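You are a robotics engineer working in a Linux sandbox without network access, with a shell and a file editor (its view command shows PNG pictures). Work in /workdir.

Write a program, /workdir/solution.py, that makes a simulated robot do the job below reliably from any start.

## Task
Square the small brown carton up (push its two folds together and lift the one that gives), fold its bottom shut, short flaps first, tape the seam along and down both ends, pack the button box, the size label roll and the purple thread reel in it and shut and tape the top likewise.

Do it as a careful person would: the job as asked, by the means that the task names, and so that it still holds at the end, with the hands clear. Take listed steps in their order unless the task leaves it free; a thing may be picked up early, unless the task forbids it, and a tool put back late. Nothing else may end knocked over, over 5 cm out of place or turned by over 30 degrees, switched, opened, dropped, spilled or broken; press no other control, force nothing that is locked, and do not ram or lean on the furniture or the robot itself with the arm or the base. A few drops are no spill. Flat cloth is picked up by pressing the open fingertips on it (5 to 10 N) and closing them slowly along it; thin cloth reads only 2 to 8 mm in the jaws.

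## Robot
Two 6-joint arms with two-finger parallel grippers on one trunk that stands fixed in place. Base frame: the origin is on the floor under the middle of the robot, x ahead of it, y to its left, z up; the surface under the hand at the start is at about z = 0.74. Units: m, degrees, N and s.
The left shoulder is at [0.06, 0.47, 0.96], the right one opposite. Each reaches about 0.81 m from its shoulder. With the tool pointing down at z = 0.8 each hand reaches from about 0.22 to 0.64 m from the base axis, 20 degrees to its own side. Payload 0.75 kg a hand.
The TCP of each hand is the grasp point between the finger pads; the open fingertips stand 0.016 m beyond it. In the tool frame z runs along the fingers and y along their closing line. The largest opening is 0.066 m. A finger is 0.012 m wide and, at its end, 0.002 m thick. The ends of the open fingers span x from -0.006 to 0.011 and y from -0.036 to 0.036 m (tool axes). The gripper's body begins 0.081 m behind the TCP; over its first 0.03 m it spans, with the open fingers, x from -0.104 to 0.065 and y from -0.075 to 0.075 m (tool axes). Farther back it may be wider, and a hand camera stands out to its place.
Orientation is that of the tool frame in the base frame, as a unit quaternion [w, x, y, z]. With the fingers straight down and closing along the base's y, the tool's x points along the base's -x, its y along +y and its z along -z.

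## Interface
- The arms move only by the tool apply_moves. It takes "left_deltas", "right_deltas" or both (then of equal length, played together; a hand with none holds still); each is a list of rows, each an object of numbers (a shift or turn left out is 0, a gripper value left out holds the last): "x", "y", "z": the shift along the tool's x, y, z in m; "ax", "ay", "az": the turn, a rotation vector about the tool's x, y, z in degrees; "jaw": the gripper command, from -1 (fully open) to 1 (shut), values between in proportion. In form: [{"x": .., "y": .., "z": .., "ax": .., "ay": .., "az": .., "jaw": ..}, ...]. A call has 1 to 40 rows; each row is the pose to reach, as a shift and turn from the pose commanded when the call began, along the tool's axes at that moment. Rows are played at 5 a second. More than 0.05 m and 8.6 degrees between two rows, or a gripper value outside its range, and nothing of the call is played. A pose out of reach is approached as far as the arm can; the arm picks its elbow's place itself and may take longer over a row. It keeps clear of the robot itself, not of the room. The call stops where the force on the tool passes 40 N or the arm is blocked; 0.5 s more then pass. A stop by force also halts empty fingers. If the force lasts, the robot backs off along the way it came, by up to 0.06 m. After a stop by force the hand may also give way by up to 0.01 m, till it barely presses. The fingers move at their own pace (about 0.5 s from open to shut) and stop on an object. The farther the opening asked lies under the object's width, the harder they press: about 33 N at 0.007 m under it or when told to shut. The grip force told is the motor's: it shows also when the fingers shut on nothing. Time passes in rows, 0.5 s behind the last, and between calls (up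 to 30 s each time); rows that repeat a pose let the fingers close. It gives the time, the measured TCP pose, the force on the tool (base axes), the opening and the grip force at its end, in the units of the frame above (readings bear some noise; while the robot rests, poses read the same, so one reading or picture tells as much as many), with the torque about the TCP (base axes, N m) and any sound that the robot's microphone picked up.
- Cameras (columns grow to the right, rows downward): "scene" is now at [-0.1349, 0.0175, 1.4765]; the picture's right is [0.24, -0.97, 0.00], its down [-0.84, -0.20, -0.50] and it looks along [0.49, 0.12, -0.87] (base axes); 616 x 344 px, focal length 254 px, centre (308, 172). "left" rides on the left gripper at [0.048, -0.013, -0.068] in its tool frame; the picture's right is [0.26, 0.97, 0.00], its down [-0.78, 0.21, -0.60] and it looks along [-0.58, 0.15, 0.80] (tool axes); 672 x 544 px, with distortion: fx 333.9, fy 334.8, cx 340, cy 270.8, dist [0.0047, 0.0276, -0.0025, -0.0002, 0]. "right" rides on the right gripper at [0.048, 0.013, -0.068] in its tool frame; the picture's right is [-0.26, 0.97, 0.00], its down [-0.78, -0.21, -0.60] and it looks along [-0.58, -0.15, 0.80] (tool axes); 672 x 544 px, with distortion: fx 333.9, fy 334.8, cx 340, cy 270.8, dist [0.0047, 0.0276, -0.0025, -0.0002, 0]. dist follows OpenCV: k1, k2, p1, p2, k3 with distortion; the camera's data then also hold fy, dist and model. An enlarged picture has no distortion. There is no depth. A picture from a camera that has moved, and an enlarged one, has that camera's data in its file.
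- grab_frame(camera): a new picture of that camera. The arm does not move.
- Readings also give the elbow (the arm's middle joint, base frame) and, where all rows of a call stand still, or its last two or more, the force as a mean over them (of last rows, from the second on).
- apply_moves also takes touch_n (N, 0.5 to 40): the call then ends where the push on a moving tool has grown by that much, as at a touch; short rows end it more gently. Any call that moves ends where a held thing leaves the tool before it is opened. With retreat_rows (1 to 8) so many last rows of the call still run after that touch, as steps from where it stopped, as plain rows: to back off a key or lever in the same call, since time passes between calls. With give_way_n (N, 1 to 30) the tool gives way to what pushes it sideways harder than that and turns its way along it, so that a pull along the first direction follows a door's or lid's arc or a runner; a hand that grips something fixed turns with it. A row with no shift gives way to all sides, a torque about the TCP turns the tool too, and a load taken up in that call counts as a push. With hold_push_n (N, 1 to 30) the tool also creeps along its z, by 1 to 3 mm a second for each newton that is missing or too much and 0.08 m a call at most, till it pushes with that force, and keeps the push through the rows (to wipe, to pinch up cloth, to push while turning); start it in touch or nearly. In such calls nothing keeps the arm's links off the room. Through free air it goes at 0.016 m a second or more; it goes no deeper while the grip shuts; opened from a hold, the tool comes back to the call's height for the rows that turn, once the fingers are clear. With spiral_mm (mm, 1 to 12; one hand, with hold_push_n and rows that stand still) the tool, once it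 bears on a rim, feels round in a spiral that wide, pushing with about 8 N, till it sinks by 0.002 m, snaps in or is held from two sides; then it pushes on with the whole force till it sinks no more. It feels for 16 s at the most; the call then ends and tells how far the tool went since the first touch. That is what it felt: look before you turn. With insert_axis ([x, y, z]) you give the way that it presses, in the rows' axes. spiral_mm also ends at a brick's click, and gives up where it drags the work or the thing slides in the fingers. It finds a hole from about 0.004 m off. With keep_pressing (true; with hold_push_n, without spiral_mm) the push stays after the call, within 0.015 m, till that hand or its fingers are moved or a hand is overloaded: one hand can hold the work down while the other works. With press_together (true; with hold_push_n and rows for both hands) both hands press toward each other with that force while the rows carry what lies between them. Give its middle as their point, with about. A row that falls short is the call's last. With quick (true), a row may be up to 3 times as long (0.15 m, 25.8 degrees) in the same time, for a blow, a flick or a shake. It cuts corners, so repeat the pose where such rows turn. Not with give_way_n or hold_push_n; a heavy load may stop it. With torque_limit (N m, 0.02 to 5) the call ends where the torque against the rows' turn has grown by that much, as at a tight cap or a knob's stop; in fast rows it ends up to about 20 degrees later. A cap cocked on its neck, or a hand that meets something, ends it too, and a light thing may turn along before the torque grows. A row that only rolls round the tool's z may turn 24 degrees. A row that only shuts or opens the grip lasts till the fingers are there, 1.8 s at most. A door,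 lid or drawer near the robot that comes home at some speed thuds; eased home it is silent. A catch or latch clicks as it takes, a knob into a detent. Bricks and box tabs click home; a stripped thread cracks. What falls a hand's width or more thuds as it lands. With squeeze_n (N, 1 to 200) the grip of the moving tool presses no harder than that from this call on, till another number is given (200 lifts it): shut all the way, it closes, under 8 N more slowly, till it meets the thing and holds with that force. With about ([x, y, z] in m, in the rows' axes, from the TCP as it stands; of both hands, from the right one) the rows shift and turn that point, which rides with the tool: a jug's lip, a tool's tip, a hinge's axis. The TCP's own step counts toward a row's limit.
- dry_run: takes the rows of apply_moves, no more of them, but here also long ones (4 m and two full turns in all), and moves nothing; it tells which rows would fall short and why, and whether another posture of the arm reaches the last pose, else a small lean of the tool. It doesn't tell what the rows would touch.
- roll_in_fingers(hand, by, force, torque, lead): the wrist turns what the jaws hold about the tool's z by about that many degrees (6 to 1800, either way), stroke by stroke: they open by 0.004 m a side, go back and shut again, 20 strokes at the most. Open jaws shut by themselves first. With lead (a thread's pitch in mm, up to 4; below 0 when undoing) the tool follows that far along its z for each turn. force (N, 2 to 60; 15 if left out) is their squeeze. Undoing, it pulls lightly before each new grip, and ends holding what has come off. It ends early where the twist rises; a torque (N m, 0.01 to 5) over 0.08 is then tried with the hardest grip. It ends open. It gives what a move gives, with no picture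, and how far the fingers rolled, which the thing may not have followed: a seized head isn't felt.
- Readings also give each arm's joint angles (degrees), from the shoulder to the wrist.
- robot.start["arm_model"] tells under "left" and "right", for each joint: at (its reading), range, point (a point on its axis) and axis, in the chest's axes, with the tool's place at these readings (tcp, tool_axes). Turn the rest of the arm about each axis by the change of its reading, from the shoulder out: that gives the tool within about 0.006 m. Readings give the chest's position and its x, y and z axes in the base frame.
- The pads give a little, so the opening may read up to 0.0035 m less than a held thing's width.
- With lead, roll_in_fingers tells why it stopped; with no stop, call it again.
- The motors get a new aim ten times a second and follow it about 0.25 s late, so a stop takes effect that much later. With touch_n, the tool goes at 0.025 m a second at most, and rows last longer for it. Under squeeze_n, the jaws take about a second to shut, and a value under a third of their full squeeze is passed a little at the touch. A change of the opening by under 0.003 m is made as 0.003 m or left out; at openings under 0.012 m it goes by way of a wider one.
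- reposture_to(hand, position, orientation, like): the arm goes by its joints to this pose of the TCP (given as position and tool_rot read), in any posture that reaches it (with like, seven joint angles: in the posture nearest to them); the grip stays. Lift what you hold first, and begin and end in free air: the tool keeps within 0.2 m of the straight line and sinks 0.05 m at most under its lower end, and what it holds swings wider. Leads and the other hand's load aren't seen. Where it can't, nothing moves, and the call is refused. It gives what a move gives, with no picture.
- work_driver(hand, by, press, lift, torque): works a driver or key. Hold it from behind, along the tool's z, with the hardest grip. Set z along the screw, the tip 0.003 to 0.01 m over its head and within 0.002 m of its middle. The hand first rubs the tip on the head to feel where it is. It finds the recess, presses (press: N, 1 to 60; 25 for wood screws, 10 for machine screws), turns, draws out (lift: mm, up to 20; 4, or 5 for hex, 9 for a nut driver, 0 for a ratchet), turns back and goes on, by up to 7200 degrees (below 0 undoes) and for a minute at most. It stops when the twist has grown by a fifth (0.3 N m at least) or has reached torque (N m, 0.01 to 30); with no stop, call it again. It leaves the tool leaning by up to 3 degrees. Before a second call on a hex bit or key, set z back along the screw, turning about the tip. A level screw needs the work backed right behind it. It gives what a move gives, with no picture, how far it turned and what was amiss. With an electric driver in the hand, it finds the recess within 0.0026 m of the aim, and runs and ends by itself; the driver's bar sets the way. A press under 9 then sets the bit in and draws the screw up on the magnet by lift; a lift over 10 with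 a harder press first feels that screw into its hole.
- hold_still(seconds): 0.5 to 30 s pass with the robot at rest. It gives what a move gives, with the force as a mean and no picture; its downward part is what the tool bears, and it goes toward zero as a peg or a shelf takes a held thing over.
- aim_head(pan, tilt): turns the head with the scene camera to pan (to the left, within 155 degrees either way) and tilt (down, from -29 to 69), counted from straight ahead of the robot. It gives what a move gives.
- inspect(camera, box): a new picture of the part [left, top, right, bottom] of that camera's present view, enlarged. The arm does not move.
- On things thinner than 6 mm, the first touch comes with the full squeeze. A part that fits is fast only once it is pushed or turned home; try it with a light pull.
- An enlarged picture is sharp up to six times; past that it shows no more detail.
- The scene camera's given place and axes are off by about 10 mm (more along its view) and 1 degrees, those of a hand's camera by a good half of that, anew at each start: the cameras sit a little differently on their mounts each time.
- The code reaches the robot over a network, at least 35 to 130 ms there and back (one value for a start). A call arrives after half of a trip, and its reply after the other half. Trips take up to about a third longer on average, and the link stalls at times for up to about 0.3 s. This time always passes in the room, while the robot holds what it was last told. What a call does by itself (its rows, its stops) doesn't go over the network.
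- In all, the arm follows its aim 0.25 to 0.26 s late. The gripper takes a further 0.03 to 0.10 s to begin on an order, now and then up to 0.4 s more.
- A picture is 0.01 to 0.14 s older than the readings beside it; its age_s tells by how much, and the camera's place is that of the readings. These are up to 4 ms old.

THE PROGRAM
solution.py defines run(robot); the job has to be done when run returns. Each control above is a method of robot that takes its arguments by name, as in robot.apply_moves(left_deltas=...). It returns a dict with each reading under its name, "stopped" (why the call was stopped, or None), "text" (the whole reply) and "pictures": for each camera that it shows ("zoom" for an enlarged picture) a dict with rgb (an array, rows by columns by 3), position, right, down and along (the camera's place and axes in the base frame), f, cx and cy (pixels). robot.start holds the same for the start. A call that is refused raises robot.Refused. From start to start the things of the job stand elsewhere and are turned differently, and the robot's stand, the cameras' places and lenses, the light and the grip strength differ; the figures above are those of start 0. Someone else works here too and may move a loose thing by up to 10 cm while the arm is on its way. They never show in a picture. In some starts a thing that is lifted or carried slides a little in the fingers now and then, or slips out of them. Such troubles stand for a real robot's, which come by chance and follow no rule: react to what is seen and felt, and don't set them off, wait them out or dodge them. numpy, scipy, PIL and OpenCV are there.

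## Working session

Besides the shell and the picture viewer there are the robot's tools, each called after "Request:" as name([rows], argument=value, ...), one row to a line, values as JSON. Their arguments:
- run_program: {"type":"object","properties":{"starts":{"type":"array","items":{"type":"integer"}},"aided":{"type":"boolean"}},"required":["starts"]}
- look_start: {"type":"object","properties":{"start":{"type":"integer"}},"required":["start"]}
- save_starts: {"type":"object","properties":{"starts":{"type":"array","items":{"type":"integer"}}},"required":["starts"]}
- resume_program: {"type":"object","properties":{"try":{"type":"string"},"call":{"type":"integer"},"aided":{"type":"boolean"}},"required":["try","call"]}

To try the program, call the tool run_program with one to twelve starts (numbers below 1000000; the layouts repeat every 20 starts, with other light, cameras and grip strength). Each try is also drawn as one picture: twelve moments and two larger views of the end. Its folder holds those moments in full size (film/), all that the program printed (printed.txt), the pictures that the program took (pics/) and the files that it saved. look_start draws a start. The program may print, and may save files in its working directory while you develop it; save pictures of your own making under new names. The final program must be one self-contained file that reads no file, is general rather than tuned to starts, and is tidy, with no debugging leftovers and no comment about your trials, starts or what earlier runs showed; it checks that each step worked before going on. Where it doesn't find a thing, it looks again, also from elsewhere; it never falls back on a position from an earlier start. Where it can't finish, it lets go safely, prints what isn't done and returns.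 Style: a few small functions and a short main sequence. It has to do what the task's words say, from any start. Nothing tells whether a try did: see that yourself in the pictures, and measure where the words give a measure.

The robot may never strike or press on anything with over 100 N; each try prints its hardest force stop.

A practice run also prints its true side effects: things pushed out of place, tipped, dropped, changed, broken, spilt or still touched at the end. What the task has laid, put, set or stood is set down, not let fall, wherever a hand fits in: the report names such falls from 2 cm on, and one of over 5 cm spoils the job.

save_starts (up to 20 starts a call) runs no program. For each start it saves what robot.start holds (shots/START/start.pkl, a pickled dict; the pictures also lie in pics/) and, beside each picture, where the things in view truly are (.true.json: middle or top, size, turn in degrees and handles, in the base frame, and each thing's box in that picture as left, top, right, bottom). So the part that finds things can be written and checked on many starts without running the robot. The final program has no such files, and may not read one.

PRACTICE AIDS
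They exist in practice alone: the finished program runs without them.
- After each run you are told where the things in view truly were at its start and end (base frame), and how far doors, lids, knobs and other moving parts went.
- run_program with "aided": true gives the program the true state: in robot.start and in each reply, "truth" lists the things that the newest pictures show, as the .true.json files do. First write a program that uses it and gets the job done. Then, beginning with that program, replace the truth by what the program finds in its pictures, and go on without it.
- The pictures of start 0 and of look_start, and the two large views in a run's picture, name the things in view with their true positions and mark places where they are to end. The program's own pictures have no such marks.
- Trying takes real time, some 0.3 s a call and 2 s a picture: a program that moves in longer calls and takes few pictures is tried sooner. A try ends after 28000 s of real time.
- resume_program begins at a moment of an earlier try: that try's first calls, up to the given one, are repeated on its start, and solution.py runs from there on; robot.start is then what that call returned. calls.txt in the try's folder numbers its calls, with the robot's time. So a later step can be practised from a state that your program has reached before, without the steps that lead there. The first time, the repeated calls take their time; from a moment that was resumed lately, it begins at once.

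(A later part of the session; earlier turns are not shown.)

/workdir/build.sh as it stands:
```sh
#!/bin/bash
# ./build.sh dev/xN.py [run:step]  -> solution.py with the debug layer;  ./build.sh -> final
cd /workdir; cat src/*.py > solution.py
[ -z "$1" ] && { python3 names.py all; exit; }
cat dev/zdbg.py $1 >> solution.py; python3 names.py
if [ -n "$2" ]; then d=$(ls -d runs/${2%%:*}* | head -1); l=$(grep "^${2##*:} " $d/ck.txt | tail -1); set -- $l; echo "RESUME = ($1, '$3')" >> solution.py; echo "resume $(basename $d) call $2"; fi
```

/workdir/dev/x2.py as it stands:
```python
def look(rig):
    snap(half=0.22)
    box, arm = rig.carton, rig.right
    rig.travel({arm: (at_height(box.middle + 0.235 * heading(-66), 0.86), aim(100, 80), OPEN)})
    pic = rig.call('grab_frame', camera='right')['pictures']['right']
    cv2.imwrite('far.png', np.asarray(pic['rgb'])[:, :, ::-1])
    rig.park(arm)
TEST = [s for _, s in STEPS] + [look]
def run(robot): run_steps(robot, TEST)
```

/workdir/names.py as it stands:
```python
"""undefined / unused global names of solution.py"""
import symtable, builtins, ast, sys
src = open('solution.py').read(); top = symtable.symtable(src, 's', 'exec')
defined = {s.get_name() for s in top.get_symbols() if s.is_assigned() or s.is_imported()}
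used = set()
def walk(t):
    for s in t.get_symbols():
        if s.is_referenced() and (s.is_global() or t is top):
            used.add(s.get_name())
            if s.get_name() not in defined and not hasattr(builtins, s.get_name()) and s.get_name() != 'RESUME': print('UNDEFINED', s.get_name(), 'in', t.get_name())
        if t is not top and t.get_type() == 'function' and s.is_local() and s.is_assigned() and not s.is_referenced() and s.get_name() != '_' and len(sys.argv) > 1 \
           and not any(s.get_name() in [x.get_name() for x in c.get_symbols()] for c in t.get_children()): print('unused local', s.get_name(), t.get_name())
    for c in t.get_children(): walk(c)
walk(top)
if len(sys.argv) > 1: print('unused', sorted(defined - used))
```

View /tmp/m.png

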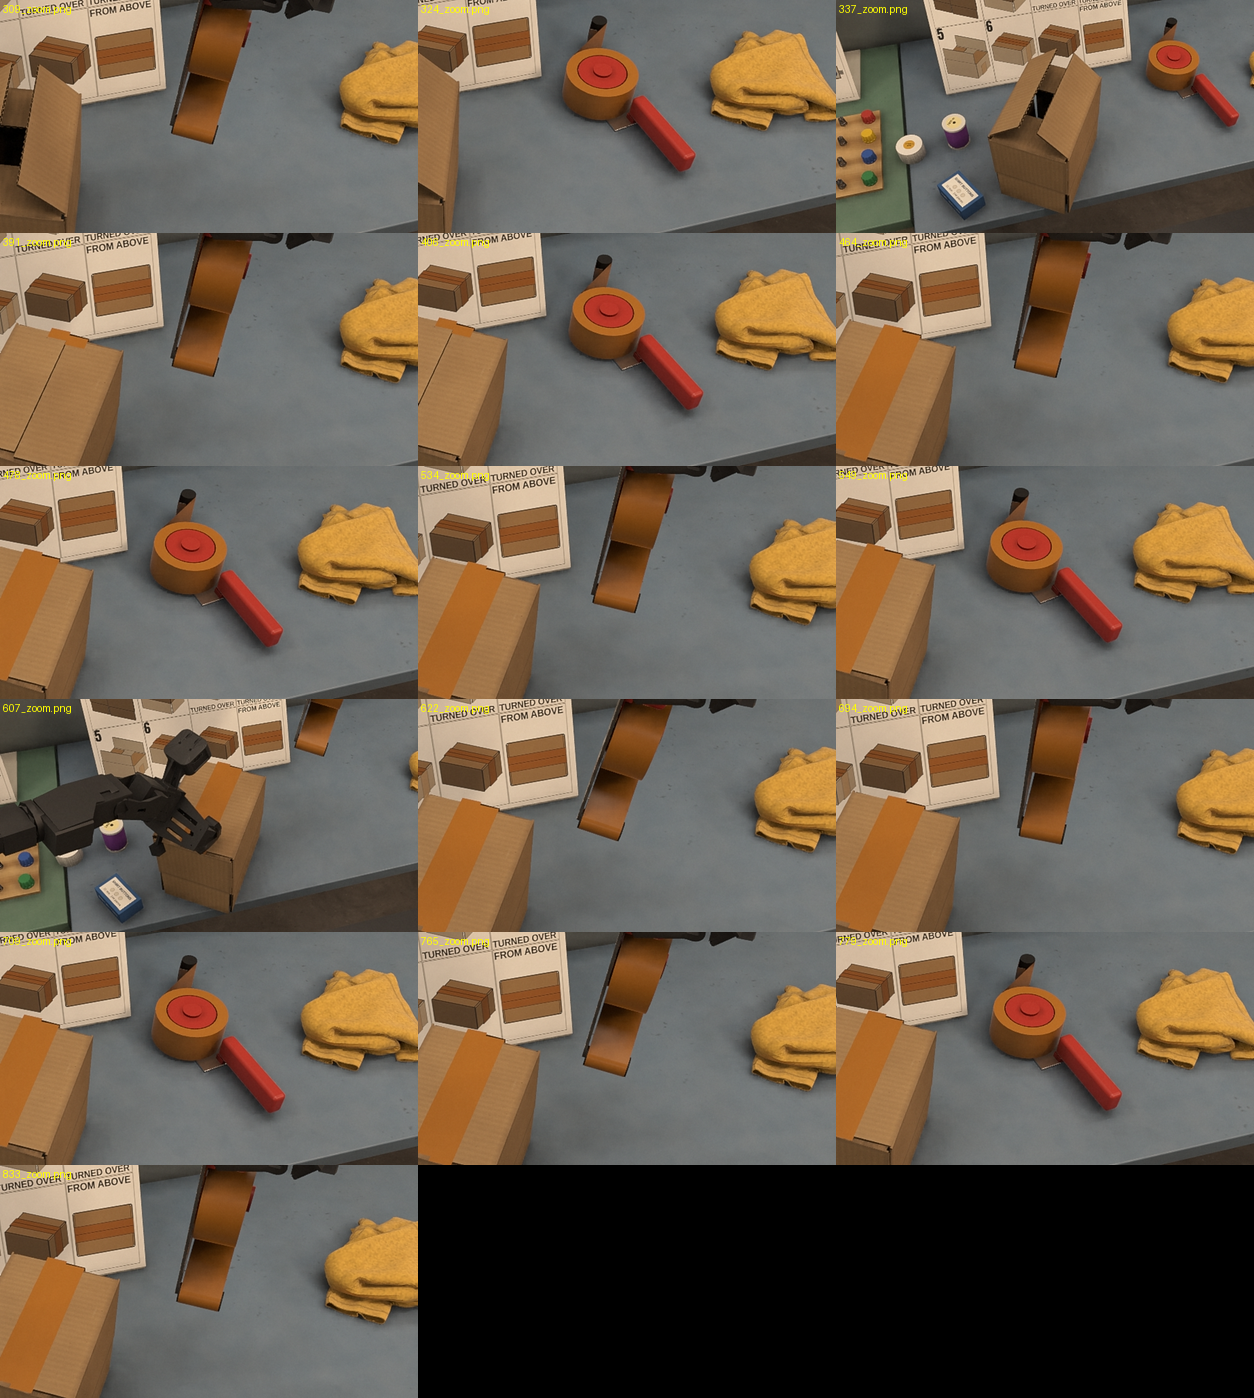

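```bash
cd /workdir && cp solution.py final_106.py && ./build.sh dev/x2.py && cat sl.sh fn.sh
```

```text
#!/bin/bash
# shortest log: only steps and troubles
for d in $(ls -d /workdir/runs/$1*); do echo "-- $(basename $d): $(grep '^==' $d/log.txt | awk '{printf "%s%s ", $2, $(NF-1)}')"
grep -v "^==\|^     true\|    the .* err\|    box\|    Flat\|heard snap$\|the held thing left the tool; the c\|    opened\|TAPE .* True" $d/log.txt | sed 's/; the commanded.*//; s/stopped in //; s/the force on the tool passed its limit/force/; s/(the readings.*//; s/out of reach, approached as far as the arm can//; s/array//' | uniq | cut -c1-${2:-130} | head -${3:-25}; done
f () 
{ 
    awk -v a=$2 -v b=$3 '{n=substr($1,2)+0} n>=a && n<=b' runs/$1/trace.txt | sed 's/<open_and_[0-9]*//; s/ w0//; s/z(7[0-9 ]*)//; s/STOP.*/STOP/; s/ t[0-9]* / /' | cut -c1-${4:-140}
}
```

Request:
run_program(starts=[206,202,204,226], aided=true)

```text
start 206: the program ran to its end; ended at 2401 s after 973 calls; force stops 0; side effects: none; picture: runs/107_start206/film.png
truly, at the start (base frame, m): small brown carton middle [0.477, -0.115, 0.742], turned -90.0 degrees; button box middle [0.369, 0.05, 0.756], turned -152.0 degrees; small brown carton inside top [0.435, -0.115, 0.808], turned -90.0 degrees; size label roll middle [0.498, 0.131, 0.755], turned 73.0 degrees; purple thread reel middle [0.507, 0.04, 0.769], turned -40.0 degrees; small brown carton back bottom flap middle [0.396, -0.245, 0.75], turned to 0.0 degrees (shut 90.0, open 0.0); small brown carton front bottom flap middle [0.396, -0.115, 0.742], turned to 0.0 degrees (shut 90.0, open 0.0); small brown carton left bottom flap middle [0.4, -0.085, 0.748], turned to 0.0 degrees (shut 90.0, open 0.0); small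 brown carton back wall middle [0.477, -0.245, 0.75], turned to 178.0 degrees (shut 90.0, open 0.0); small brown carton left wall middle [0.477, -0.085, 0.748], turned to 2.0 degrees (shut 90.0, open 0.0); small brown carton back top flap middle [0.558, -0.245, 0.75], turned to 0.0 degrees (shut 90.0, open 0.0); small brown carton front top flap middle [0.558, -0.115, 0.742], turned to 0.0 degrees (shut 90.0, open 0.0); small brown carton left top flap middle [0.554, -0.085, 0.748], turned to 0.0 degrees (shut 90.0, open 0.0); green thumb knob middle [0.449, 0.21, 0.757], turned -90.0 degrees; tension spring middle [0.449, 0.26, 0.757], turned -90.0 degrees; blue thumb knob middle [0.501, 0.21, 0.757], turned -90.0 degrees
truly, at the end (base frame, m): small brown carton middle [0.438, -0.078, 0.79], turned -33.0 degrees; button box middle [0.381, -0.096, 0.763], turned -124.0 degrees; small brown carton inside top [0.402, -0.134, 0.748], turned -33.0 degrees; size label roll middle [0.452, -0.126, 0.762], turned 172.0 degrees; purple thread reel middle [0.394, -0.17, 0.772], turned 160.0 degrees; tension spring middle [0.449, 0.26, 0.757], turned -90.0 degrees; eyelet bar middle [0.462, 0.44, 0.75], turned -88.0 degrees; green thumb knob middle [0.449, 0.21, 0.757], turned -90.0 degrees; tension spring middle [0.501, 0.26, 0.757], turned -90.0 degrees; blue thumb knob middle [0.501, 0.21, 0.757], turned -90.0 degrees; red tape gun middle [0.53, -0.459, 0.769], turned 11.0 degrees; spring peg board middle [0.527, 0.235, 0.747], turned -90.0 degrees; tension spring middle [0.553, 0.26, 0.757], turned -90.0 degrees; yellow t-shirt middle [0.536, -0.707, 0.763], its own corners (two of the hem, then the upper outer ends) [[0.447, -0.727, 0.742], [0.517, -0.786, 0.755],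 [0.591, -0.795, 0.751], [0.501, -0.606, 0.741]], the middle of its top edge [0.643, -0.74, 0.754], 24% lying open
truly, parts that move: small brown carton back bottom flap turns from 90 (shut) to 0 (open) degrees: 0 at the start, -3.1 to 90.4 on the way, 90 at the end; small brown carton front bottom flap turns from 90 (shut) to 0 (open) degrees: 0 at the start, -0.7 to 90.4 on the way, 90 at the end; small brown carton left bottom flap turns from 90 (shut) to 0 (open) degrees: 0 at the start, -1 to 146.7 on the way, 89.7 at the end; small brown carton back wall turns from 90 (shut) to 0 (open) degrees: 178 at the start, 47.1 to 178 on the way, 92.8 at the end; small brown carton left wall turns from 90 (shut) to 0 (open) degrees: 2 at the start, 2 to 132.9 on the way, 87.2 at the end; small brown carton back top flap turns from 90 (shut) to 0 (open) degrees: 0 at the start, -1.8 to 90.4 on the way, 90.1 at the end; small brown carton front top flap turns from 90 (shut) to 0 (open) degrees: 0 at the start, -3.2 to 90.4 on the way, 90.4 at the end; small brown carton left top flap turns from 90 (shut) to 0 (open) degrees: 0 at the start, -0.2 to 145.1 on the way, 90 at the end

start 202: the program ran to its end; ended at 1540 s after 629 calls; force stops 0; side effects: none; picture: runs/107_start202/film.png
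truly, at the start (base frame, m): small brown carton middle [0.354, -0.058, 0.742], turned -89.0 degrees; button box middle [0.325, 0.137, 0.756], turned -84.0 degrees; small brown carton inside top [0.312, -0.059, 0.808], turned -89.0 degrees; size label roll middle [0.445, 0.087, 0.755], turned -168.0 degrees; purple thread reel middle [0.485, 0.167, 0.769], turned -140.0 degrees; blue thumb knob middle [0.401, 0.31, 0.757], turned -90.0 degrees; green thumb knob middle [0.349, 0.31, 0.757], turned -90.0 degrees; yellow thumb knob middle [0.453, 0.31, 0.757], turned -90.0 degrees; red thumb knob middle [0.505, 0.31, 0.757], turned -90.0 degrees; small brown carton left top flap middle [0.43, -0.026, 0.748], turned to 0.0 degrees (shut 90.0, open 0.0); small brown carton left wall middle [0.353, -0.028, 0.748], turned to 2.0 degrees (shut 90.0, open 0.0); spring peg board middle [0.427, 0.335, 0.747], turned -90.0 degrees; tension spring middle [0.401, 0.36, 0.757], turned -90.0 degrees; tension spring middle [0.349, 0.36, 0.757], turned -90.0 degrees; tension spring middle [0.453, 0.36, 0.757], turned -90.0 degrees; small brown carton left bottom flap middle [0.276, -0.029, 0.748], turned to 0.0 degrees (shut 90.0, open 0.0)
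truly, at the end (base frame, m): small brown carton middle [0.405, -0.076, 0.79], turned -37.0 degrees; button box middle [0.335, -0.093, 0.763], turned -123.0 degrees; size label roll middle [0.405, -0.125, 0.762], turned 125.0 degrees; purple thread reel middle [0.356, -0.158, 0.772], turned -72.0 degrees; tension spring middle [0.349, 0.36, 0.757], turned -90.0 degrees; green thumb knob middle [0.349, 0.31, 0.757], turned -90.0 degrees; tension spring middle [0.401, 0.36, 0.757], turned -90.0 degrees; blue thumb knob middle [0.401, 0.31, 0.757], turned -90.0 degrees; yellow t-shirt middle [0.436, -0.607, 0.763], its own corners (two of the hem, then the upper outer ends) [[0.347, -0.627, 0.742], [0.417, -0.686, 0.755], [0.491, -0.695, 0.751], [0.401, -0.506, 0.741]], the middle of its top edge [0.543, -0.64, 0.754], 24% lying open; spring peg board middle [0.427, 0.335, 0.747], turned -90.0 degrees; tension spring middle [0.453, 0.36, 0.757], turned -90.0 degrees; yellow thumb knob middle [0.453, 0.31, 0.757], turned -90.0 degrees; eyelet bar middle [0.362, 0.54, 0.75], turned -88.0 degrees; red thumb knob middle [0.505, 0.31, 0.757], turned -90.0 degrees; red tape gun middle [0.51, -0.377, 0.769], turned 7.0 degrees
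truly, parts that move: small brown carton left top flap turns from 90 (shut) to 0 (open) degrees: 0 at the start, -0.9 to 142.2 on the way, 90 at the end; small brown carton left wall turns from 90 (shut) to 0 (open) degrees: 2 at the start, 2 to 131.9 on the way, 88 at the end; small brown carton left bottom flap turns from 90 (shut) to 0 (open) degrees: 0 at the start, -1.4 to 142.5 on the way, 89.6 at the end; small brown carton back wall turns from 90 (shut) to 0 (open) degrees: 178 at the start, 48.2 to 178 on the way, 92 at the end; small brown carton back bottom flap turns from 90 (shut) to 0 (open) degrees: 0 at the start, -2.1 to 90.4 on the way, 90 at the end; small brown carton front bottom flap turns from 90 (shut) to 0 (open) degrees: 0 at the start, -1.5 to 90.4 on the way, 90 at the end; small brown carton back top flap turns from 90 (shut) to 0 (open) degrees: 0 at the start, -1.5 to 90.4 on the way, 89.2 at the end; small brown carton front top flap turns from 90 (shut) to 0 (open) degrees: 0 at the start, -1.2 to 90.4 on the way, 90.4 at the end

start 204: the program ran to its end; ended at 1591 s after 638 calls; force stops 1, the hardest at 40 N; side effects: none; picture: runs/107_start204/film.png
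truly, at the start (base frame, m): small brown carton middle [0.355, -0.106, 0.742], turned -96.0 degrees; button box middle [0.285, 0.063, 0.756], turned -98.0 degrees; small brown carton inside top [0.313, -0.101, 0.808], turned -96.0 degrees; size label roll middle [0.39, 0.07, 0.755], turned 93.0 degrees; purple thread reel middle [0.518, 0.094, 0.769], turned -23.0 degrees; small brown carton back top flap middle [0.423, -0.243, 0.75], turned to 0.0 degrees (shut 90.0, open 0.0); small brown carton back wall middle [0.342, -0.235, 0.75], turned to 178.0 degrees (shut 90.0, open 0.0); carton leaflet middle [0.603, -0.179, 0.873], turned -91.0 degrees; small brown carton back bottom flap middle [0.261, -0.226, 0.75], turned to 0.0 degrees (shut 90.0, open 0.0); small brown carton front top flap middle [0.436, -0.114, 0.742], turned to 0.0 degrees (shut 90.0, open 0.0); small brown carton left top flap middle [0.435, -0.084, 0.748], turned to 0.0 degrees (shut 90.0, open 0.0); small brown carton left wall middle [0.358, -0.076, 0.748], turned to 2.0 degrees (shut 90.0, open 0.0); small brown carton front bottom flap middle [0.274, -0.097, 0.742], turned to 0.0 degrees (shut 90.0, open 0.0); green thumb knob middle [0.349, 0.21, 0.757], turned -90.0 degrees; small brown carton left bottom flap middle [0.281, -0.068, 0.748], turned to 0.0 degrees (shut 90.0, open 0.0); blue thumb knob middle [0.401, 0.21, 0.757], turned -90.0 degrees
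truly, at the end (base frame, m): small brown carton middle [0.376, -0.068, 0.79], turned -36.0 degrees; button box middle [0.313, -0.079, 0.763], turned -126.0 degrees; size label roll middle [0.385, -0.122, 0.762], turned 48.0 degrees; purple thread reel middle [0.321, -0.163, 0.772], turned 76.0 degrees; tension spring middle [0.349, 0.26, 0.757], turned -90.0 degrees; eyelet bar middle [0.362, 0.44, 0.75], turned -88.0 degrees; tension spring middle [0.401, 0.26, 0.757], turned -90.0 degrees; green thumb knob middle [0.349, 0.21, 0.757], turned -90.0 degrees; red tape gun middle [0.437, -0.503, 0.769], turned -11.0 degrees; blue thumb knob middle [0.401, 0.21, 0.757], turned -90.0 degrees; tension spring middle [0.453, 0.26, 0.757], turned -90.0 degrees; spring peg board middle [0.427, 0.235, 0.747], turned -90.0 degrees; yellow thumb knob middle [0.453, 0.21, 0.757], turned -90.0 degrees; yellow t-shirt middle [0.436, -0.707, 0.763], its own corners (two of the hem, then the upper outer ends) [[0.347, -0.727, 0.742], [0.417, -0.786, 0.755], [0.491, -0.795, 0.751], [0.401, -0.606, 0.741]], the middle of its top edge [0.543, -0.74, 0.754], 24% lying open; tension spring middle [0.505, 0.26, 0.757], turned -90.0 degrees; red thumb knob middle [0.505, 0.21, 0.757], turned -90.0 degrees
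truly, parts that move: small brown carton back top flap turns from 90 (shut) to 0 (open) degrees: 0 at the start, -1.5 to 90.4 on the way, 89.8 at the end; small brown carton back wall turns from 90 (shut) to 0 (open) degrees: 178 at the start, 46.7 to 178 on the way, 92.1 at the end; small brown carton back bottom flap turns from 90 (shut) to 0 (open) degrees: 0 at the start, -1.4 to 90.4 on the way, 90 at the end; small brown carton front top flap turns from 90 (shut) to 0 (open) degrees: 0 at the start, -1.5 to 90.4 on the way, 90.4 at the end; small brown carton left top flap turns from 90 (shut) to 0 (open) degrees: 0 at the start, -1.6 to 141.6 on the way, 90 at the end; small brown carton left wall turns from 90 (shut) to 0 (open) degrees: 2 at the start, 2 to 133.3 on the way, 87.9 at the end; small brown carton front bottom flap turns from 90 (shut) to 0 (open) degrees: 0 at the start, -1.4 to 90.4 on the way, 90 at the end; small brown carton left bottom flap turns from 90 (shut) to 0 (open) degrees: 0 at the start, -1 to 141.3 on the way, 89.7 at the end

start 226: the program ran to its end; ended at 1541 s after 617 calls; force stops 0; side effects: none; picture: runs/107_start226/film.png
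truly, at the start (base frame, m): small brown carton middle [0.477, -0.115, 0.742], turned -90.0 degrees; button box middle [0.369, 0.05, 0.756], turned -152.0 degrees; small brown carton inside top [0.435, -0.115, 0.808], turned -90.0 degrees; size label roll middle [0.498, 0.131, 0.755], turned 73.0 degrees; purple thread reel middle [0.507, 0.04, 0.769], turned -40.0 degrees; green thumb knob middle [0.449, 0.21, 0.757], turned -90.0 degrees; small brown carton left bottom flap middle [0.4, -0.085, 0.748], turned to 0.0 degrees (shut 90.0, open 0.0); small brown carton front bottom flap middle [0.396, -0.115, 0.742], turned to 0.0 degrees (shut 90.0, open 0.0); small brown carton back bottom flap middle [0.396, -0.245, 0.75], turned to 0.0 degrees (shut 90.0, open 0.0); tension spring middle [0.449, 0.26, 0.757], turned -90.0 degrees; blue thumb knob middle [0.501, 0.21, 0.757], turned -90.0 degrees; small brown carton left wall middle [0.477, -0.085, 0.748], turned to 2.0 degrees (shut 90.0, open 0.0); tension spring middle [0.501, 0.26, 0.757], turned -90.0 degrees; small brown carton back wall middle [0.477, -0.245, 0.75], turned to 178.0 degrees (shut 90.0, open 0.0); yellow thumb knob middle [0.553, 0.21, 0.757], turned -90.0 degrees; spring peg board middle [0.527, 0.235, 0.747], turned -90.0 degrees
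truly, at the end (base frame, m): small brown carton middle [0.464, -0.086, 0.79], turned -29.0 degrees; button box middle [0.404, -0.107, 0.763], turned -120.0 degrees; size label roll middle [0.472, -0.125, 0.761], turned 131.0 degrees; purple thread reel middle [0.426, -0.174, 0.772], turned 155.0 degrees; tension spring middle [0.449, 0.26, 0.757], turned -90.0 degrees; eyelet bar middle [0.462, 0.44, 0.75], turned -88.0 degrees; green thumb knob middle [0.449, 0.21, 0.757], turned -90.0 degrees; tension spring middle [0.501, 0.26, 0.757], turned -90.0 degrees; blue thumb knob middle [0.501, 0.21, 0.757], turned -90.0 degrees; red tape gun middle [0.531, -0.455, 0.769], turned 11.0 degrees; spring peg board middle [0.527, 0.235, 0.747], turned -90.0 degrees; tension spring middle [0.553, 0.26, 0.757], turned -90.0 degrees
truly, parts that move: small brown carton left bottom flap turns from 90 (shut) to 0 (open) degrees: 0 at the start, -1.3 to 141.7 on the way, 89.6 at the end; small brown carton front bottom flap turns from 90 (shut) to 0 (open) degrees: 0 at the start, -1.4 to 90.4 on the way, 90 at the end; small brown carton back bottom flap turns from 90 (shut) to 0 (open) degrees: 0 at the start, -4.2 to 90.4 on the way, 90 at the end; small brown carton left wall turns from 90 (shut) to 0 (open) degrees: 2 at the start, 2 to 133.2 on the way, 88.6 at the end; small brown carton back wall turns from 90 (shut) to 0 (open) degrees: 178 at the start, 46.8 to 178 on the way, 91.4 at the end; small brown carton right bottom flap turns from 90 (shut) to 0 (open) degrees: -0 at the start, -0.1 to 146.4 on the way, 89.6 at the end; small brown carton back top flap turns from 90 (shut) to 0 (open) degrees: 0 at the start, -1.5 to 90.4 on the way, 89.1 at the end; small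 brown carton left top flap turns from 90 (shut) to 0 (open) degrees: 0 at the start, -0.8 to 145.1 on the way, 90.4 at the end
```

```bash
cd /workdir && ./sl.sh 107 130 50; grep -n "TAPE\|GRIP" runs/107_start206/log.txt | wc -l; grep -B3 -A3 STOP runs/107_start204/trace.txt | grep -v touch | cut -c1-200 | head -12
```

```text
-- 107_start202: 0#0 1#8 2#39 3#47 4#48 5#121 6#141 7#196 8#237 9#310 10#311 11#325 12#465 13#508 14#549 15#622 16#623 end#628 
    cal 9 6 (-17 -1 8) [ 1.2 -0.1  1.1] L [-1.6 -0.   0.7  1.1  1.9  0. ] R [-1.  -0.2  0.9  3.1 -1.6  0. ]
    drag
  #71 SHORT left hand : row 6 (row 6: the arm would meet the robot's body; short by 0.012 m and 0.0 degrees)
  #79 SHORT left hand : row 1 (row 1: the arm would meet the robot's body; short by 0.003 m and 0.0 degrees)
  #82 SHORT left hand : row 1 (row 1: the arm would meet the robot's body; short by 0.003 m and 0.0 degrees)
  #87 SHORT left hand : row 1 (row 1: the arm would meet the robot's body; short by 0.015 m and 0.0 degrees)
  #88 SHORT left hand : row 1 (row 1: the arm would meet the robot's body; short by 0.012 m and 0.0 degrees)
  #89 SHORT left hand : row 1 (row 1: the arm would meet the robot's body; short by 0.011 m and 1.0 degrees)
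    GRIP True 2 -14
    GRIP True -13 -14
  #414 SHORT right hand : row 1 (row 1: joint 6 at its end (1 is at the shoulder); short by 0.019 m and 0.0 degrees)
    GRIP True 5 -14
  #575 heard rip, snap, rip
  #576 heard snap, rip
  #602 heard snap, rip
    GRIP True -4 -14
-- 107_start204: 0#0 1#7 2#38 3#46 4#47 5#118 6#136 7#196 8#221 9#298 10#299 11#316 12#473 13#516 14#557 15#631 16#632 end#637 
    cal 9 9 (-24 2 22) [-0.2 -0.1  0.9] L [ 0.4  0.1  0.2 -4.2  1.   0. ] R [ 0.2  0.4  0.3  0.2 -3.3  0. ]
    drag
    GRIP True -1 -16
    GRIP True -13 -14
  #307 STOP row 14 (left hand): force at 40 N 
    MOVED the button box
  #365 DROPPED the button box is not where it was
    GRIP True -0 -15
  #611 heard snap, rip
  #612 heard rip, snap
    GRIP True -11 -14
-- 107_start206: 0#0 1#8 2#39 3#47 4#48 5#99 6#118 7#177 8#203 9#644 10#645 11#659 12#814 13#861 14#888 15#966 16#967 end#972 
    cal 7 9 (6 1 2) [0.4 1.  0.1] L [-0.2 -0.1 -0.1 -1.   0.8  0. ] R [ 0.3 -0.5  1.  -1.4 -1.8  0. ]
    GRIP True 14 -5
    TAPE ran False
    GRIP True 11 -9
    GRIP True 13 -2
    TAPE ran False
    GRIP True 13 -1
    GRIP True 13 -5
  #382 heard snap, rip
    TAPE ran False
    GRIP True 12 -5
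    GRIP True 15 -2
    TAPE ran False
    GRIP True 13 -2
    TAPE ran False
    GRIP True 12 -0
    GRIP True 12 -1
    GRIP True -2 -6
    MOVED the button box
  #711 DROPPED the button box is not where it was
    GRIP True 13 -2
  #921 heard snap, rip
  #943 heard snap, rip
    GRIP True -3 -5
-- 107_start226: 0#0 1#8 2#39 3#47 4#48 5#100 6#119 7#172 8#211 9#299 10#300 11#315 12#457 13#505 14#532 15#610 16#611 end#616 
    cal 8 9 (7 6 4) [ 0.4 -0.4 -0. ] L [-0.  -0.1 -0.1 -1.2  0.8  0. ] R [ 0.1 -0.3  1.1 -1.4 -1.8  0. ]
    GRIP True 11 -10
  #245 heard rip, snap
    GRIP True -4 -14
    GRIP True 9 -14
  #563 heard rip, snap, rip
  #587 heard snap, rip
    GRIP True -5 -9
23
#164 t323 settle338<crease1227 |R (283 -57 862) e(1 -2 -2) F(3 4 2) w52 || (372 -62 854) y145 t90 z(806 902) lw=87 rbof=129
#165 t324 settle338<crease1227 |R (283 -57 864) e(0 -2 0) F(-3 -11 1) w52 || (371 -62 854) y145 t90 z(806 902) lw=86 rbof=127
#166 t325 settle338<crease1227 |R (283 -55 864) e(0 0 0) F(-5 -11 2) w52 || (371 -59 854) y145 t90 z(806 902) lw=86 rbof=126
#167 t327 grip255<crease1228 |R (280 -52 864) e(-2 3 0) F(1 3 1) w29 || (375 -60 854) y146 t90 z(806 902) lw=86 rbof=142 STOP stopped in row 4 (right hand): the held thing left the tool; the commanded
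#168 t328 grip255<crease1228 |R (280 -52 864) e(0 0 0) F(2 5 -2) w29
#169 t359 wait307<crease1230 || (375 -60 855) y146 t90 z(806 904) lw=86 rbof=142
#170 t360 grip255<crease1231 |R (281 -52 866) e(1 0 2) F(4 6 0) w50 || (373 -58 854) y146 t90 z(806 902) lw=86 rbof=128
--
#304 t755 settle338<carry1167 |L (286 11 833) e(0 2 -3) F(-2 1 -6) w66 |R (378 -228 835) e(-1 -1 -1) F(-2 0 -6) w66
#305 t756 settle338<carry1167 |L (287 10 835) e(1 1 -1) F(1 1 -5) w66 |R (379 -228 836) e(0 -1 0) F(-1 -1 -5) w66
#306 t757 settle338<carry1167 |L (287 10 836) e(0 0 0) F(-1 3 -6) w66
#307 t760 go1163<carry1168 |L (305 -31 835) e(1 10 -1) F(2 -3 -1) w66 |R (383 -205 835) e(22 -29 -1) F(1 1 -1) w66 || (381 -68 854) y147 t90 z(806 902) babof=90 fbof=90 lbof=90 lw=87 rbof=90 STOP stop
```

```bash
cd /workdir && . ./fn.sh; f 107_start206 203 345 200 | grep -v "travel350\|park3\|settle" | cut -c1-190
```

```text
#203 look396<see_box897
#204 look396<look_clos856
#205 look396<see_box897
#209 take_gun1347<tape1527 |R (498 -480 790) e(-4 -1 -6) F(-6 0 3) w66
#211 look396<has_moved873
#212 take_gun1349<tape1527 |R (501 -480 751) e(-1 0 0) F(-5 0 4) w66
#213 grip255<take260 |R (502 -478 750) e(-1 1 0) F(-5 -1 4) w22
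#214 take_gun1354<tape1527 |R (497 -480 820) e(-5 0 -6) F(8 0 -11) w22
#218 see_grip1334<take_gun1356 |R (450 -327 1036) e(-3 -1 -12) F(0 -1 0) w22 ROLLER est(117 -173 -44) true(114 -163 -34)
#219 look396<see_grip1335
#220 look396<see_box897
#222 hold_down1422<hold_shut1434 |L (409 -34 960) e(-2 2 -12) F(-7 12 -2) w66
#225 hold_down1424<hold_shut1434 |L (373 -102 972) e(2 1 0) F(-7 14 -2) w66
#226 hold_down1425<hold_shut1434 |L (370 -114 910) e(-1 -11 37) F(-2 3 20) w65 || (449 -77 854) y149 t90 z(806 902) babof=88 batf=3 fbof=90 lbof=90 lw=87 rbof=90
#227 look396<see_box897
#228 roll1450<tape_far_1458 |R (590 -218 982) e(-1 -5 -18) F(2 0 0) w22 ROLLER est(130 -1 -71) true(124 -4 -74) || (449 -78 854) y149 t90 z(806 902) babof=88 batf=4 fbof=90 lbof=90 lw=87 rbo
#228 ROLLER at(128 -5 -71) cmd(130 -55)
#232 roll1450<tape_far_1462 |R (572 -202 997) e(17 -11 -4) F(18 1 -4) w22 ROLLER est(110 5 -58) true(111 4 -64)
#232 ROLLER at(108 1 -58) cmd(88 -55)
#233 roll1450<tape_far_1462 |R (568 -201 999) e(16 -11 -8) F(6 -2 -12) w22 ROLLER est(107 2 -56) true(112 4 -64)
#233 ROLLER at(105 -2 -56) cmd(85 -49)
#234 roll1450<tape_far_1462 |R (567 -200 1005) e(17 -12 -6) F(5 -2 -11) w22 ROLLER est(106 2 -51) true(111 4 -59)
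#234 ROLLER at(104 -1 -51) cmd(82 -45)
#235 roll1450<tape_far_1462 |R (566 -199 1019) e(17 -12 -7) F(6 -3 -11) w23 ROLLER est(105 3 -37) true(112 3 -46) HEARD rip
#235 ROLLER at(103 -1 -37) cmd(81 -30)
#236 roll1450<tape_far_1462 |R (566 -198 1041) e(18 -11 -7) F(6 -3 -10) w23 ROLLER est(104 4 -15) true(112 4 -24) HEARD rip
#236 ROLLER at(102 0 -15) cmd(80 -8)
#237 roll1450<tape_far_1464 |R (538 -173 1083) e(9 5 -6) F(16 6 1) w22 ROLLER est(75 6 25) true(71 17 19) HEARD rip
#237 ROLLER at(73 3 25) cmd(72 29)
#238 roll1450<tape_top1473 |R (535 -176 1078) e(8 6 20) F(10 4 9) w22 ROLLER est(74 9 19) true(68 20 14) || (449 -78 854) y149 t90 z(806 902) babof=89 batf=4 fbof=90 lbof=90 lw=87 rbof=90
#238 ROLLER at(73 6 19) cmd(72 -2)
#239 roll1450<tape_top1475 |R (469 -140 1078) e(9 5 16) F(10 4 6) w22 ROLLER est(0 6 19) true(-7 19 15) || (449 -78 854) y149 t90 z(806 902) babof=90 batf=4 fbof=90 lbof=90 lw=87 rbof=90 HEA
#239 ROLLER at(-2 3 19) cmd(-5 3)
#240 let_up1443<tape_top1476 |L (368 -104 926) e(-3 -1 -6) F(1 -2 -6) w66 || (450 -75 854) y149 t90 z(806 902) babof=90 fbof=90 lbof=90 lw=87 rbof=90
#241 let_up1444<tape_top1476 |L (421 -22 969) e(4 3 -3) F(0 0 -5) w66
#242 roll1450<tape_top1477 |R (414 -107 1089) e(8 6 19) F(6 5 5) w22 ROLLER est(-15 5 21) true(-18 22 16) || (450 -77 854) y149 t90 z(806 902) babof=88 fbof=90 lbof=90 lw=87 rbof=90
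#242 ROLLER at(-16 3 21) cmd(-20 3)
#244 hold_down1422<tape_top1478 |L (491 -93 913) e(-5 -1 -14) F(2 -1 4)
#247 hold_down1424<tape_top1478 |L (474 -137 926) e(10 12 -1) F(-6 9 2) || (449 -78 854) y149 t90 z(806 902) babof=88 batf=4 fbof=90 lbof=90 lw=87 rbof=90
#248 hold_down1425<tape_top1478 |L (472 -149 911) e(9 0 38) F(8 -6 15) || (448 -79 854) y149 t90 z(806 902) babof=88 batf=4 fbof=90 lbof=90 lw=87 rbof=90
#249 roll1450<tape_top1479 |R (349 -54 1072) e(6 6 0) F(-3 -6 -6) w22 ROLLER est(-112 10 6) true(-115 15 0) || (450 -76 854) y149 t90 z(806 902) babof=53 fbof=90 lbof=90 lw=87 rbof=90
#249 ROLLER at(-113 9 6) cmd(-115 5)
#250 tape_seam1504<tape1527 |R (349 -53 1150) e(6 7 -1) F(-6 -9 -10) w22 ROLLER est(-114 9 85) true(-120 14 78)
#251 let_up1443<tape_seam1505 |L (463 -143 933) e(0 5 0) F(14 -12 -3) || (450 -76 854) y149 t90 z(806 902) babof=53 fbof=69 lbof=89 lw=87 rbof=90
#252 let_up1444<tape_seam1505 |L (516 -70 975) e(7 1 2) F(-16 12 -1) || (466 -45 854) y162 t90 z(806 902) babof=53 fbof=53 lbof=89 lw=87 rbof=90
#255 see_grip1334<put_gun_b1360 |R (459 -328 1052) e(4 4 4) F(1 1 0) w22 ROLLER est(62 -208 -15) true(60 -200 -18)
#256 look396<see_grip1335
#257 put_gun_b1362<tape1528 |R (425 -466 1130) e(3 5 6) F(1 0 -8) w22 ROLLER est(131 -352 64) true(129 -354 64)
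#263 put_gun_b1365<tape1528 |R (515 -479 756) e(1 -2 5) F(-7 0 2) w22
#264 grip255<put_gun_b1366 |R (517 -478 758) e(4 -1 7) F(-5 1 3) w66
#265 put_gun_b1367<tape1528 |R (517 -477 833) e(4 0 8) F(7 1 -4) w66
#270 look396<look_clos856
#271 look396<see_box897
#273 go1163<carry1166 |L (367 -2 845) e(-2 4 -9) F(1 -1 3) w66 |R (522 -206 844) e(-4 -1 -10) F(1 0 3) w66
#276 go1163<carry1168 |L (398 -49 852) e(-3 1 -2) F(-11 15 11) w66 |R (514 -188 852) e(19 -26 -2) F(19 -5 -4) w66 || (477 -58 854) y163 t90 z(806 902) babof=53 fbof=53 lbof=89 lw=87 rbof=90
#277 go1163<carry1169 |L (382 -50 852) e(3 5 1) F(-4 9 10) w66 |R (460 -215 853) e(19 -27 2) F(6 -10 4) w66 || (458 -79 855) y148 t90 z(806 904) babof=53 fbof=53 ftf=3 lbof=89 lw=87 rbof=90
#278 go1163<carry1170 |L (360 -10 851) e(-2 -1 0) F(6 -9 -5) w66 |R (460 -233 855) e(2 0 4) F(-8 0 2) w66 || (447 -71 854) y148 t90 z(806 902) babof=53 fbof=53 lbof=89 lw=87 rbof=90
#281 look396<see_box897
#285 take_gun1347<tape1527 |R (515 -483 792) e(-4 -1 -4) F(-7 0 4) w66
#287 look396<has_moved873
#288 take_gun1349<tape1527 |R (517 -482 749) e(-2 0 -1) F(-5 -1 5) w66
#289 grip255<take260 |R (518 -482 749) e(0 0 -1) F(-3 1 3) w22
#290 take_gun1354<tape1527 |R (513 -482 817) e(-5 0 -9) F(8 0 -12) w22
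#294 see_grip1334<take_gun1356 |R (445 -326 1038) e(-2 -1 -10) F(1 1 0) w22 ROLLER est(117 -148 -32) true(115 -167 -30)
#295 look396<see_grip1335
#296 look396<see_box897
#298 hold_down1422<hold_shut1434 |L (406 -32 960) e(-3 2 -12) F(-7 11 -2) w66
#300 hold_down1424<hold_shut1434 |L (371 -100 969) e(2 0 -3) F(-7 14 -2) w66
#301 hold_down1425<hold_shut1434 |L (369 -112 911) e(1 -12 38) F(-1 -1 21) w65 || (449 -77 854) y148 t90 z(806 902) babof=87 batf=3 fbof=90 lbof=90 lw=87 rbof=90
#302 look396<see_box897
#303 roll1450<tape_far_1458 |R (590 -215 983) e(-2 -3 -18) F(2 0 1) w22 ROLLER est(131 6 -71) true(126 4 -73)
#303 ROLLER at(128 -4 -71) cmd(130 -55)
#307 roll1450<tape_far_1462 |R (574 -199 999) e(17 -10 -2) F(17 1 -4) w22 ROLLER est(111 13 -57) true(112 13 -62)
#307 ROLLER at(108 2 -57) cmd(88 -55)
#308 roll1450<tape_far_1462 |R (571 -198 1001) e(17 -11 -6) F(6 -3 -10) w22 ROLLER est(109 11 -54) true(113 13 -60)
#308 ROLLER at(107 0 -54) cmd(85 -49)
#309 roll1450<tape_far_1462 |R (570 -197 1005) e(17 -11 -6) F(6 -2 -11) w22 ROLLER est(108 11 -51) true(114 12 -58)
#309 ROLLER at(105 0 -51) cmd(84 -45)
#310 roll1450<tape_far_1462 |R (569 -196 1020) e(17 -11 -6) F(6 -3 -11) w22 ROLLER est(107 10 -36) true(114 13 -42) HEARD rip
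#310 ROLLER at(104 0 -36) cmd(82 -30)
#311 roll1450<tape_far_1462 |R (569 -196 1041) e(18 -11 -7) F(6 -3 -11) w23 ROLLER est(106 11 -15) true(112 13 -21) HEARD rip
#311 ROLLER at(103 0 -15) cmd(81 -8)
#312 roll1450<tape_far_1464 |R (542 -169 1084) e(9 5 -5) F(16 4 0) w22 ROLLER est(77 15 26) true(74 30 21)
#312 ROLLER at(74 3 26) cmd(72 29)
#313 roll1450<tape_top1473 |R (539 -173 1077) e(9 6 19) F(9 3 8) w22 ROLLER est(77 18 18) true(71 30 15) || (449 -77 854) y148 t90 z(806 902) babof=88 batf=3 fbof=90 lbof=90 lw=87 rbof=90
#313 ROLLER at(73 6 18) cmd(72 -2)
#314 roll1450<tape_top1475 |R (474 -134 1078) e(10 3 16) F(10 3 6) w22 ROLLER est(4 14 18) true(-3 26 15) HEARD snap
#314 ROLLER at(1 1 18) cmd(-5 2)
#315 let_up1443<tape_top1476 |L (367 -101 928) e(-2 -1 -5) F(-1 0 -5) w66 || (450 -75 854) y146 t90 z(806 902) babof=62 fbof=90 ftf=3 lbof=90 lw=87 rbof=90
#316 let_up1444<tape_top1476 |L (423 -22 966) e(5 3 -6) F(1 0 -4) w66 || (451 -74 854) y145 t90 z(806 902) babof=53 fbof=90 ftf=3 lbof=90 lw=87 rbof=90
#317 roll1450<tape_top1477 |R (421 -98 1088) e(10 5 18) F(8 5 6) w22 ROLLER est(-9 13 20) true(-14 21 15) || (451 -75 854) y145 t90 z(806 902) babof=53 fbof=90 ftf=2 lbof=90 lw=87 rbof=90
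#317 ROLLER at(-14 3 20) cmd(-20 2)
#319 hold_down1422<tape_top1478 |L (494 -94 913) e(-5 0 -14) F(2 -1 3) || (450 -75 854) y145 t90 z(806 902) babof=53 fbof=90 ftf=2 lbof=90 lw=87 rbof=90
#324 hold_down1424<tape_top1478 |L (470 -131 930) e(7 17 3) F(-8 12 1) || (450 -75 854) y145 t90 z(806 902) babof=53 fbof=90 lbof=90 lw=87 rbof=90
#325 hold_down1425<tape_top1478 |L (467 -145 912) e(4 3 39) F(9 -6 11) || (450 -75 854) y145 t90 z(806 902) babof=51 fbof=90 lbof=90 lw=87 rbof=90
#326 roll1450<tape_top1479 |R (366 -48 1082) e(15 0 10) F(-2 -10 -1) w22 ROLLER est(-96 16 15) true(-99 8 11) || (452 -73 854) y145 t90 z(806 902) babof=48 fbof=90 ftf=4 lbof=90 lw=87 rbof=9
#326 ROLLER at(-100 11 15) cmd(-115 5)
#327 tape_seam1504<tape1527 |R (359 -42 1151) e(8 7 -1) F(-6 -9 -10) w22 ROLLER est(-109 15 85) true(-112 7 81) || (451 -74 854) y145 t90 z(806 902) babof=46 fbof=90 ftf=2 lbof=90 lw=87 rbof
#328 let_up1443<tape_seam1505 |L (456 -140 937) e(-6 8 3) F(12 -11 -2) || (450 -76 854) y145 t90 z(806 902) babof=46 fbof=65 lbof=89 lw=87 rbof=90
#329 let_up1444<tape_seam1505 |L (510 -66 972) e(-2 7 -2) F(0 1 -4) || (449 -76 854) y145 t90 z(806 902) babof=46 fbof=53 lbof=88 lw=87 rbof=90
#332 see_grip1334<put_gun_b1360 |R (452 -327 1055) e(6 4 6) F(0 0 1) w22 ROLLER est(130 -155 -12) true(128 -159 -14)
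#333 look396<see_grip1335
#334 put_gun_b1362<tape1528 |R (428 -462 1130) e(7 7 5) F(2 2 -9) w22 ROLLER est(243 -279 66) true(243 -281 64)
#341 put_gun_b1365<tape1528 |R (515 -479 753) e(0 -2 2) F(-7 0 1) w22
#342 grip255<put_gun_b1366 |R (519 -478 755) e(4 -1 4) F(-5 0 1) w66
#343 put_gun_b1367<tape1528 |R (520 -478 834) e(5 -1 8) F(7 -1 -4) w66
```

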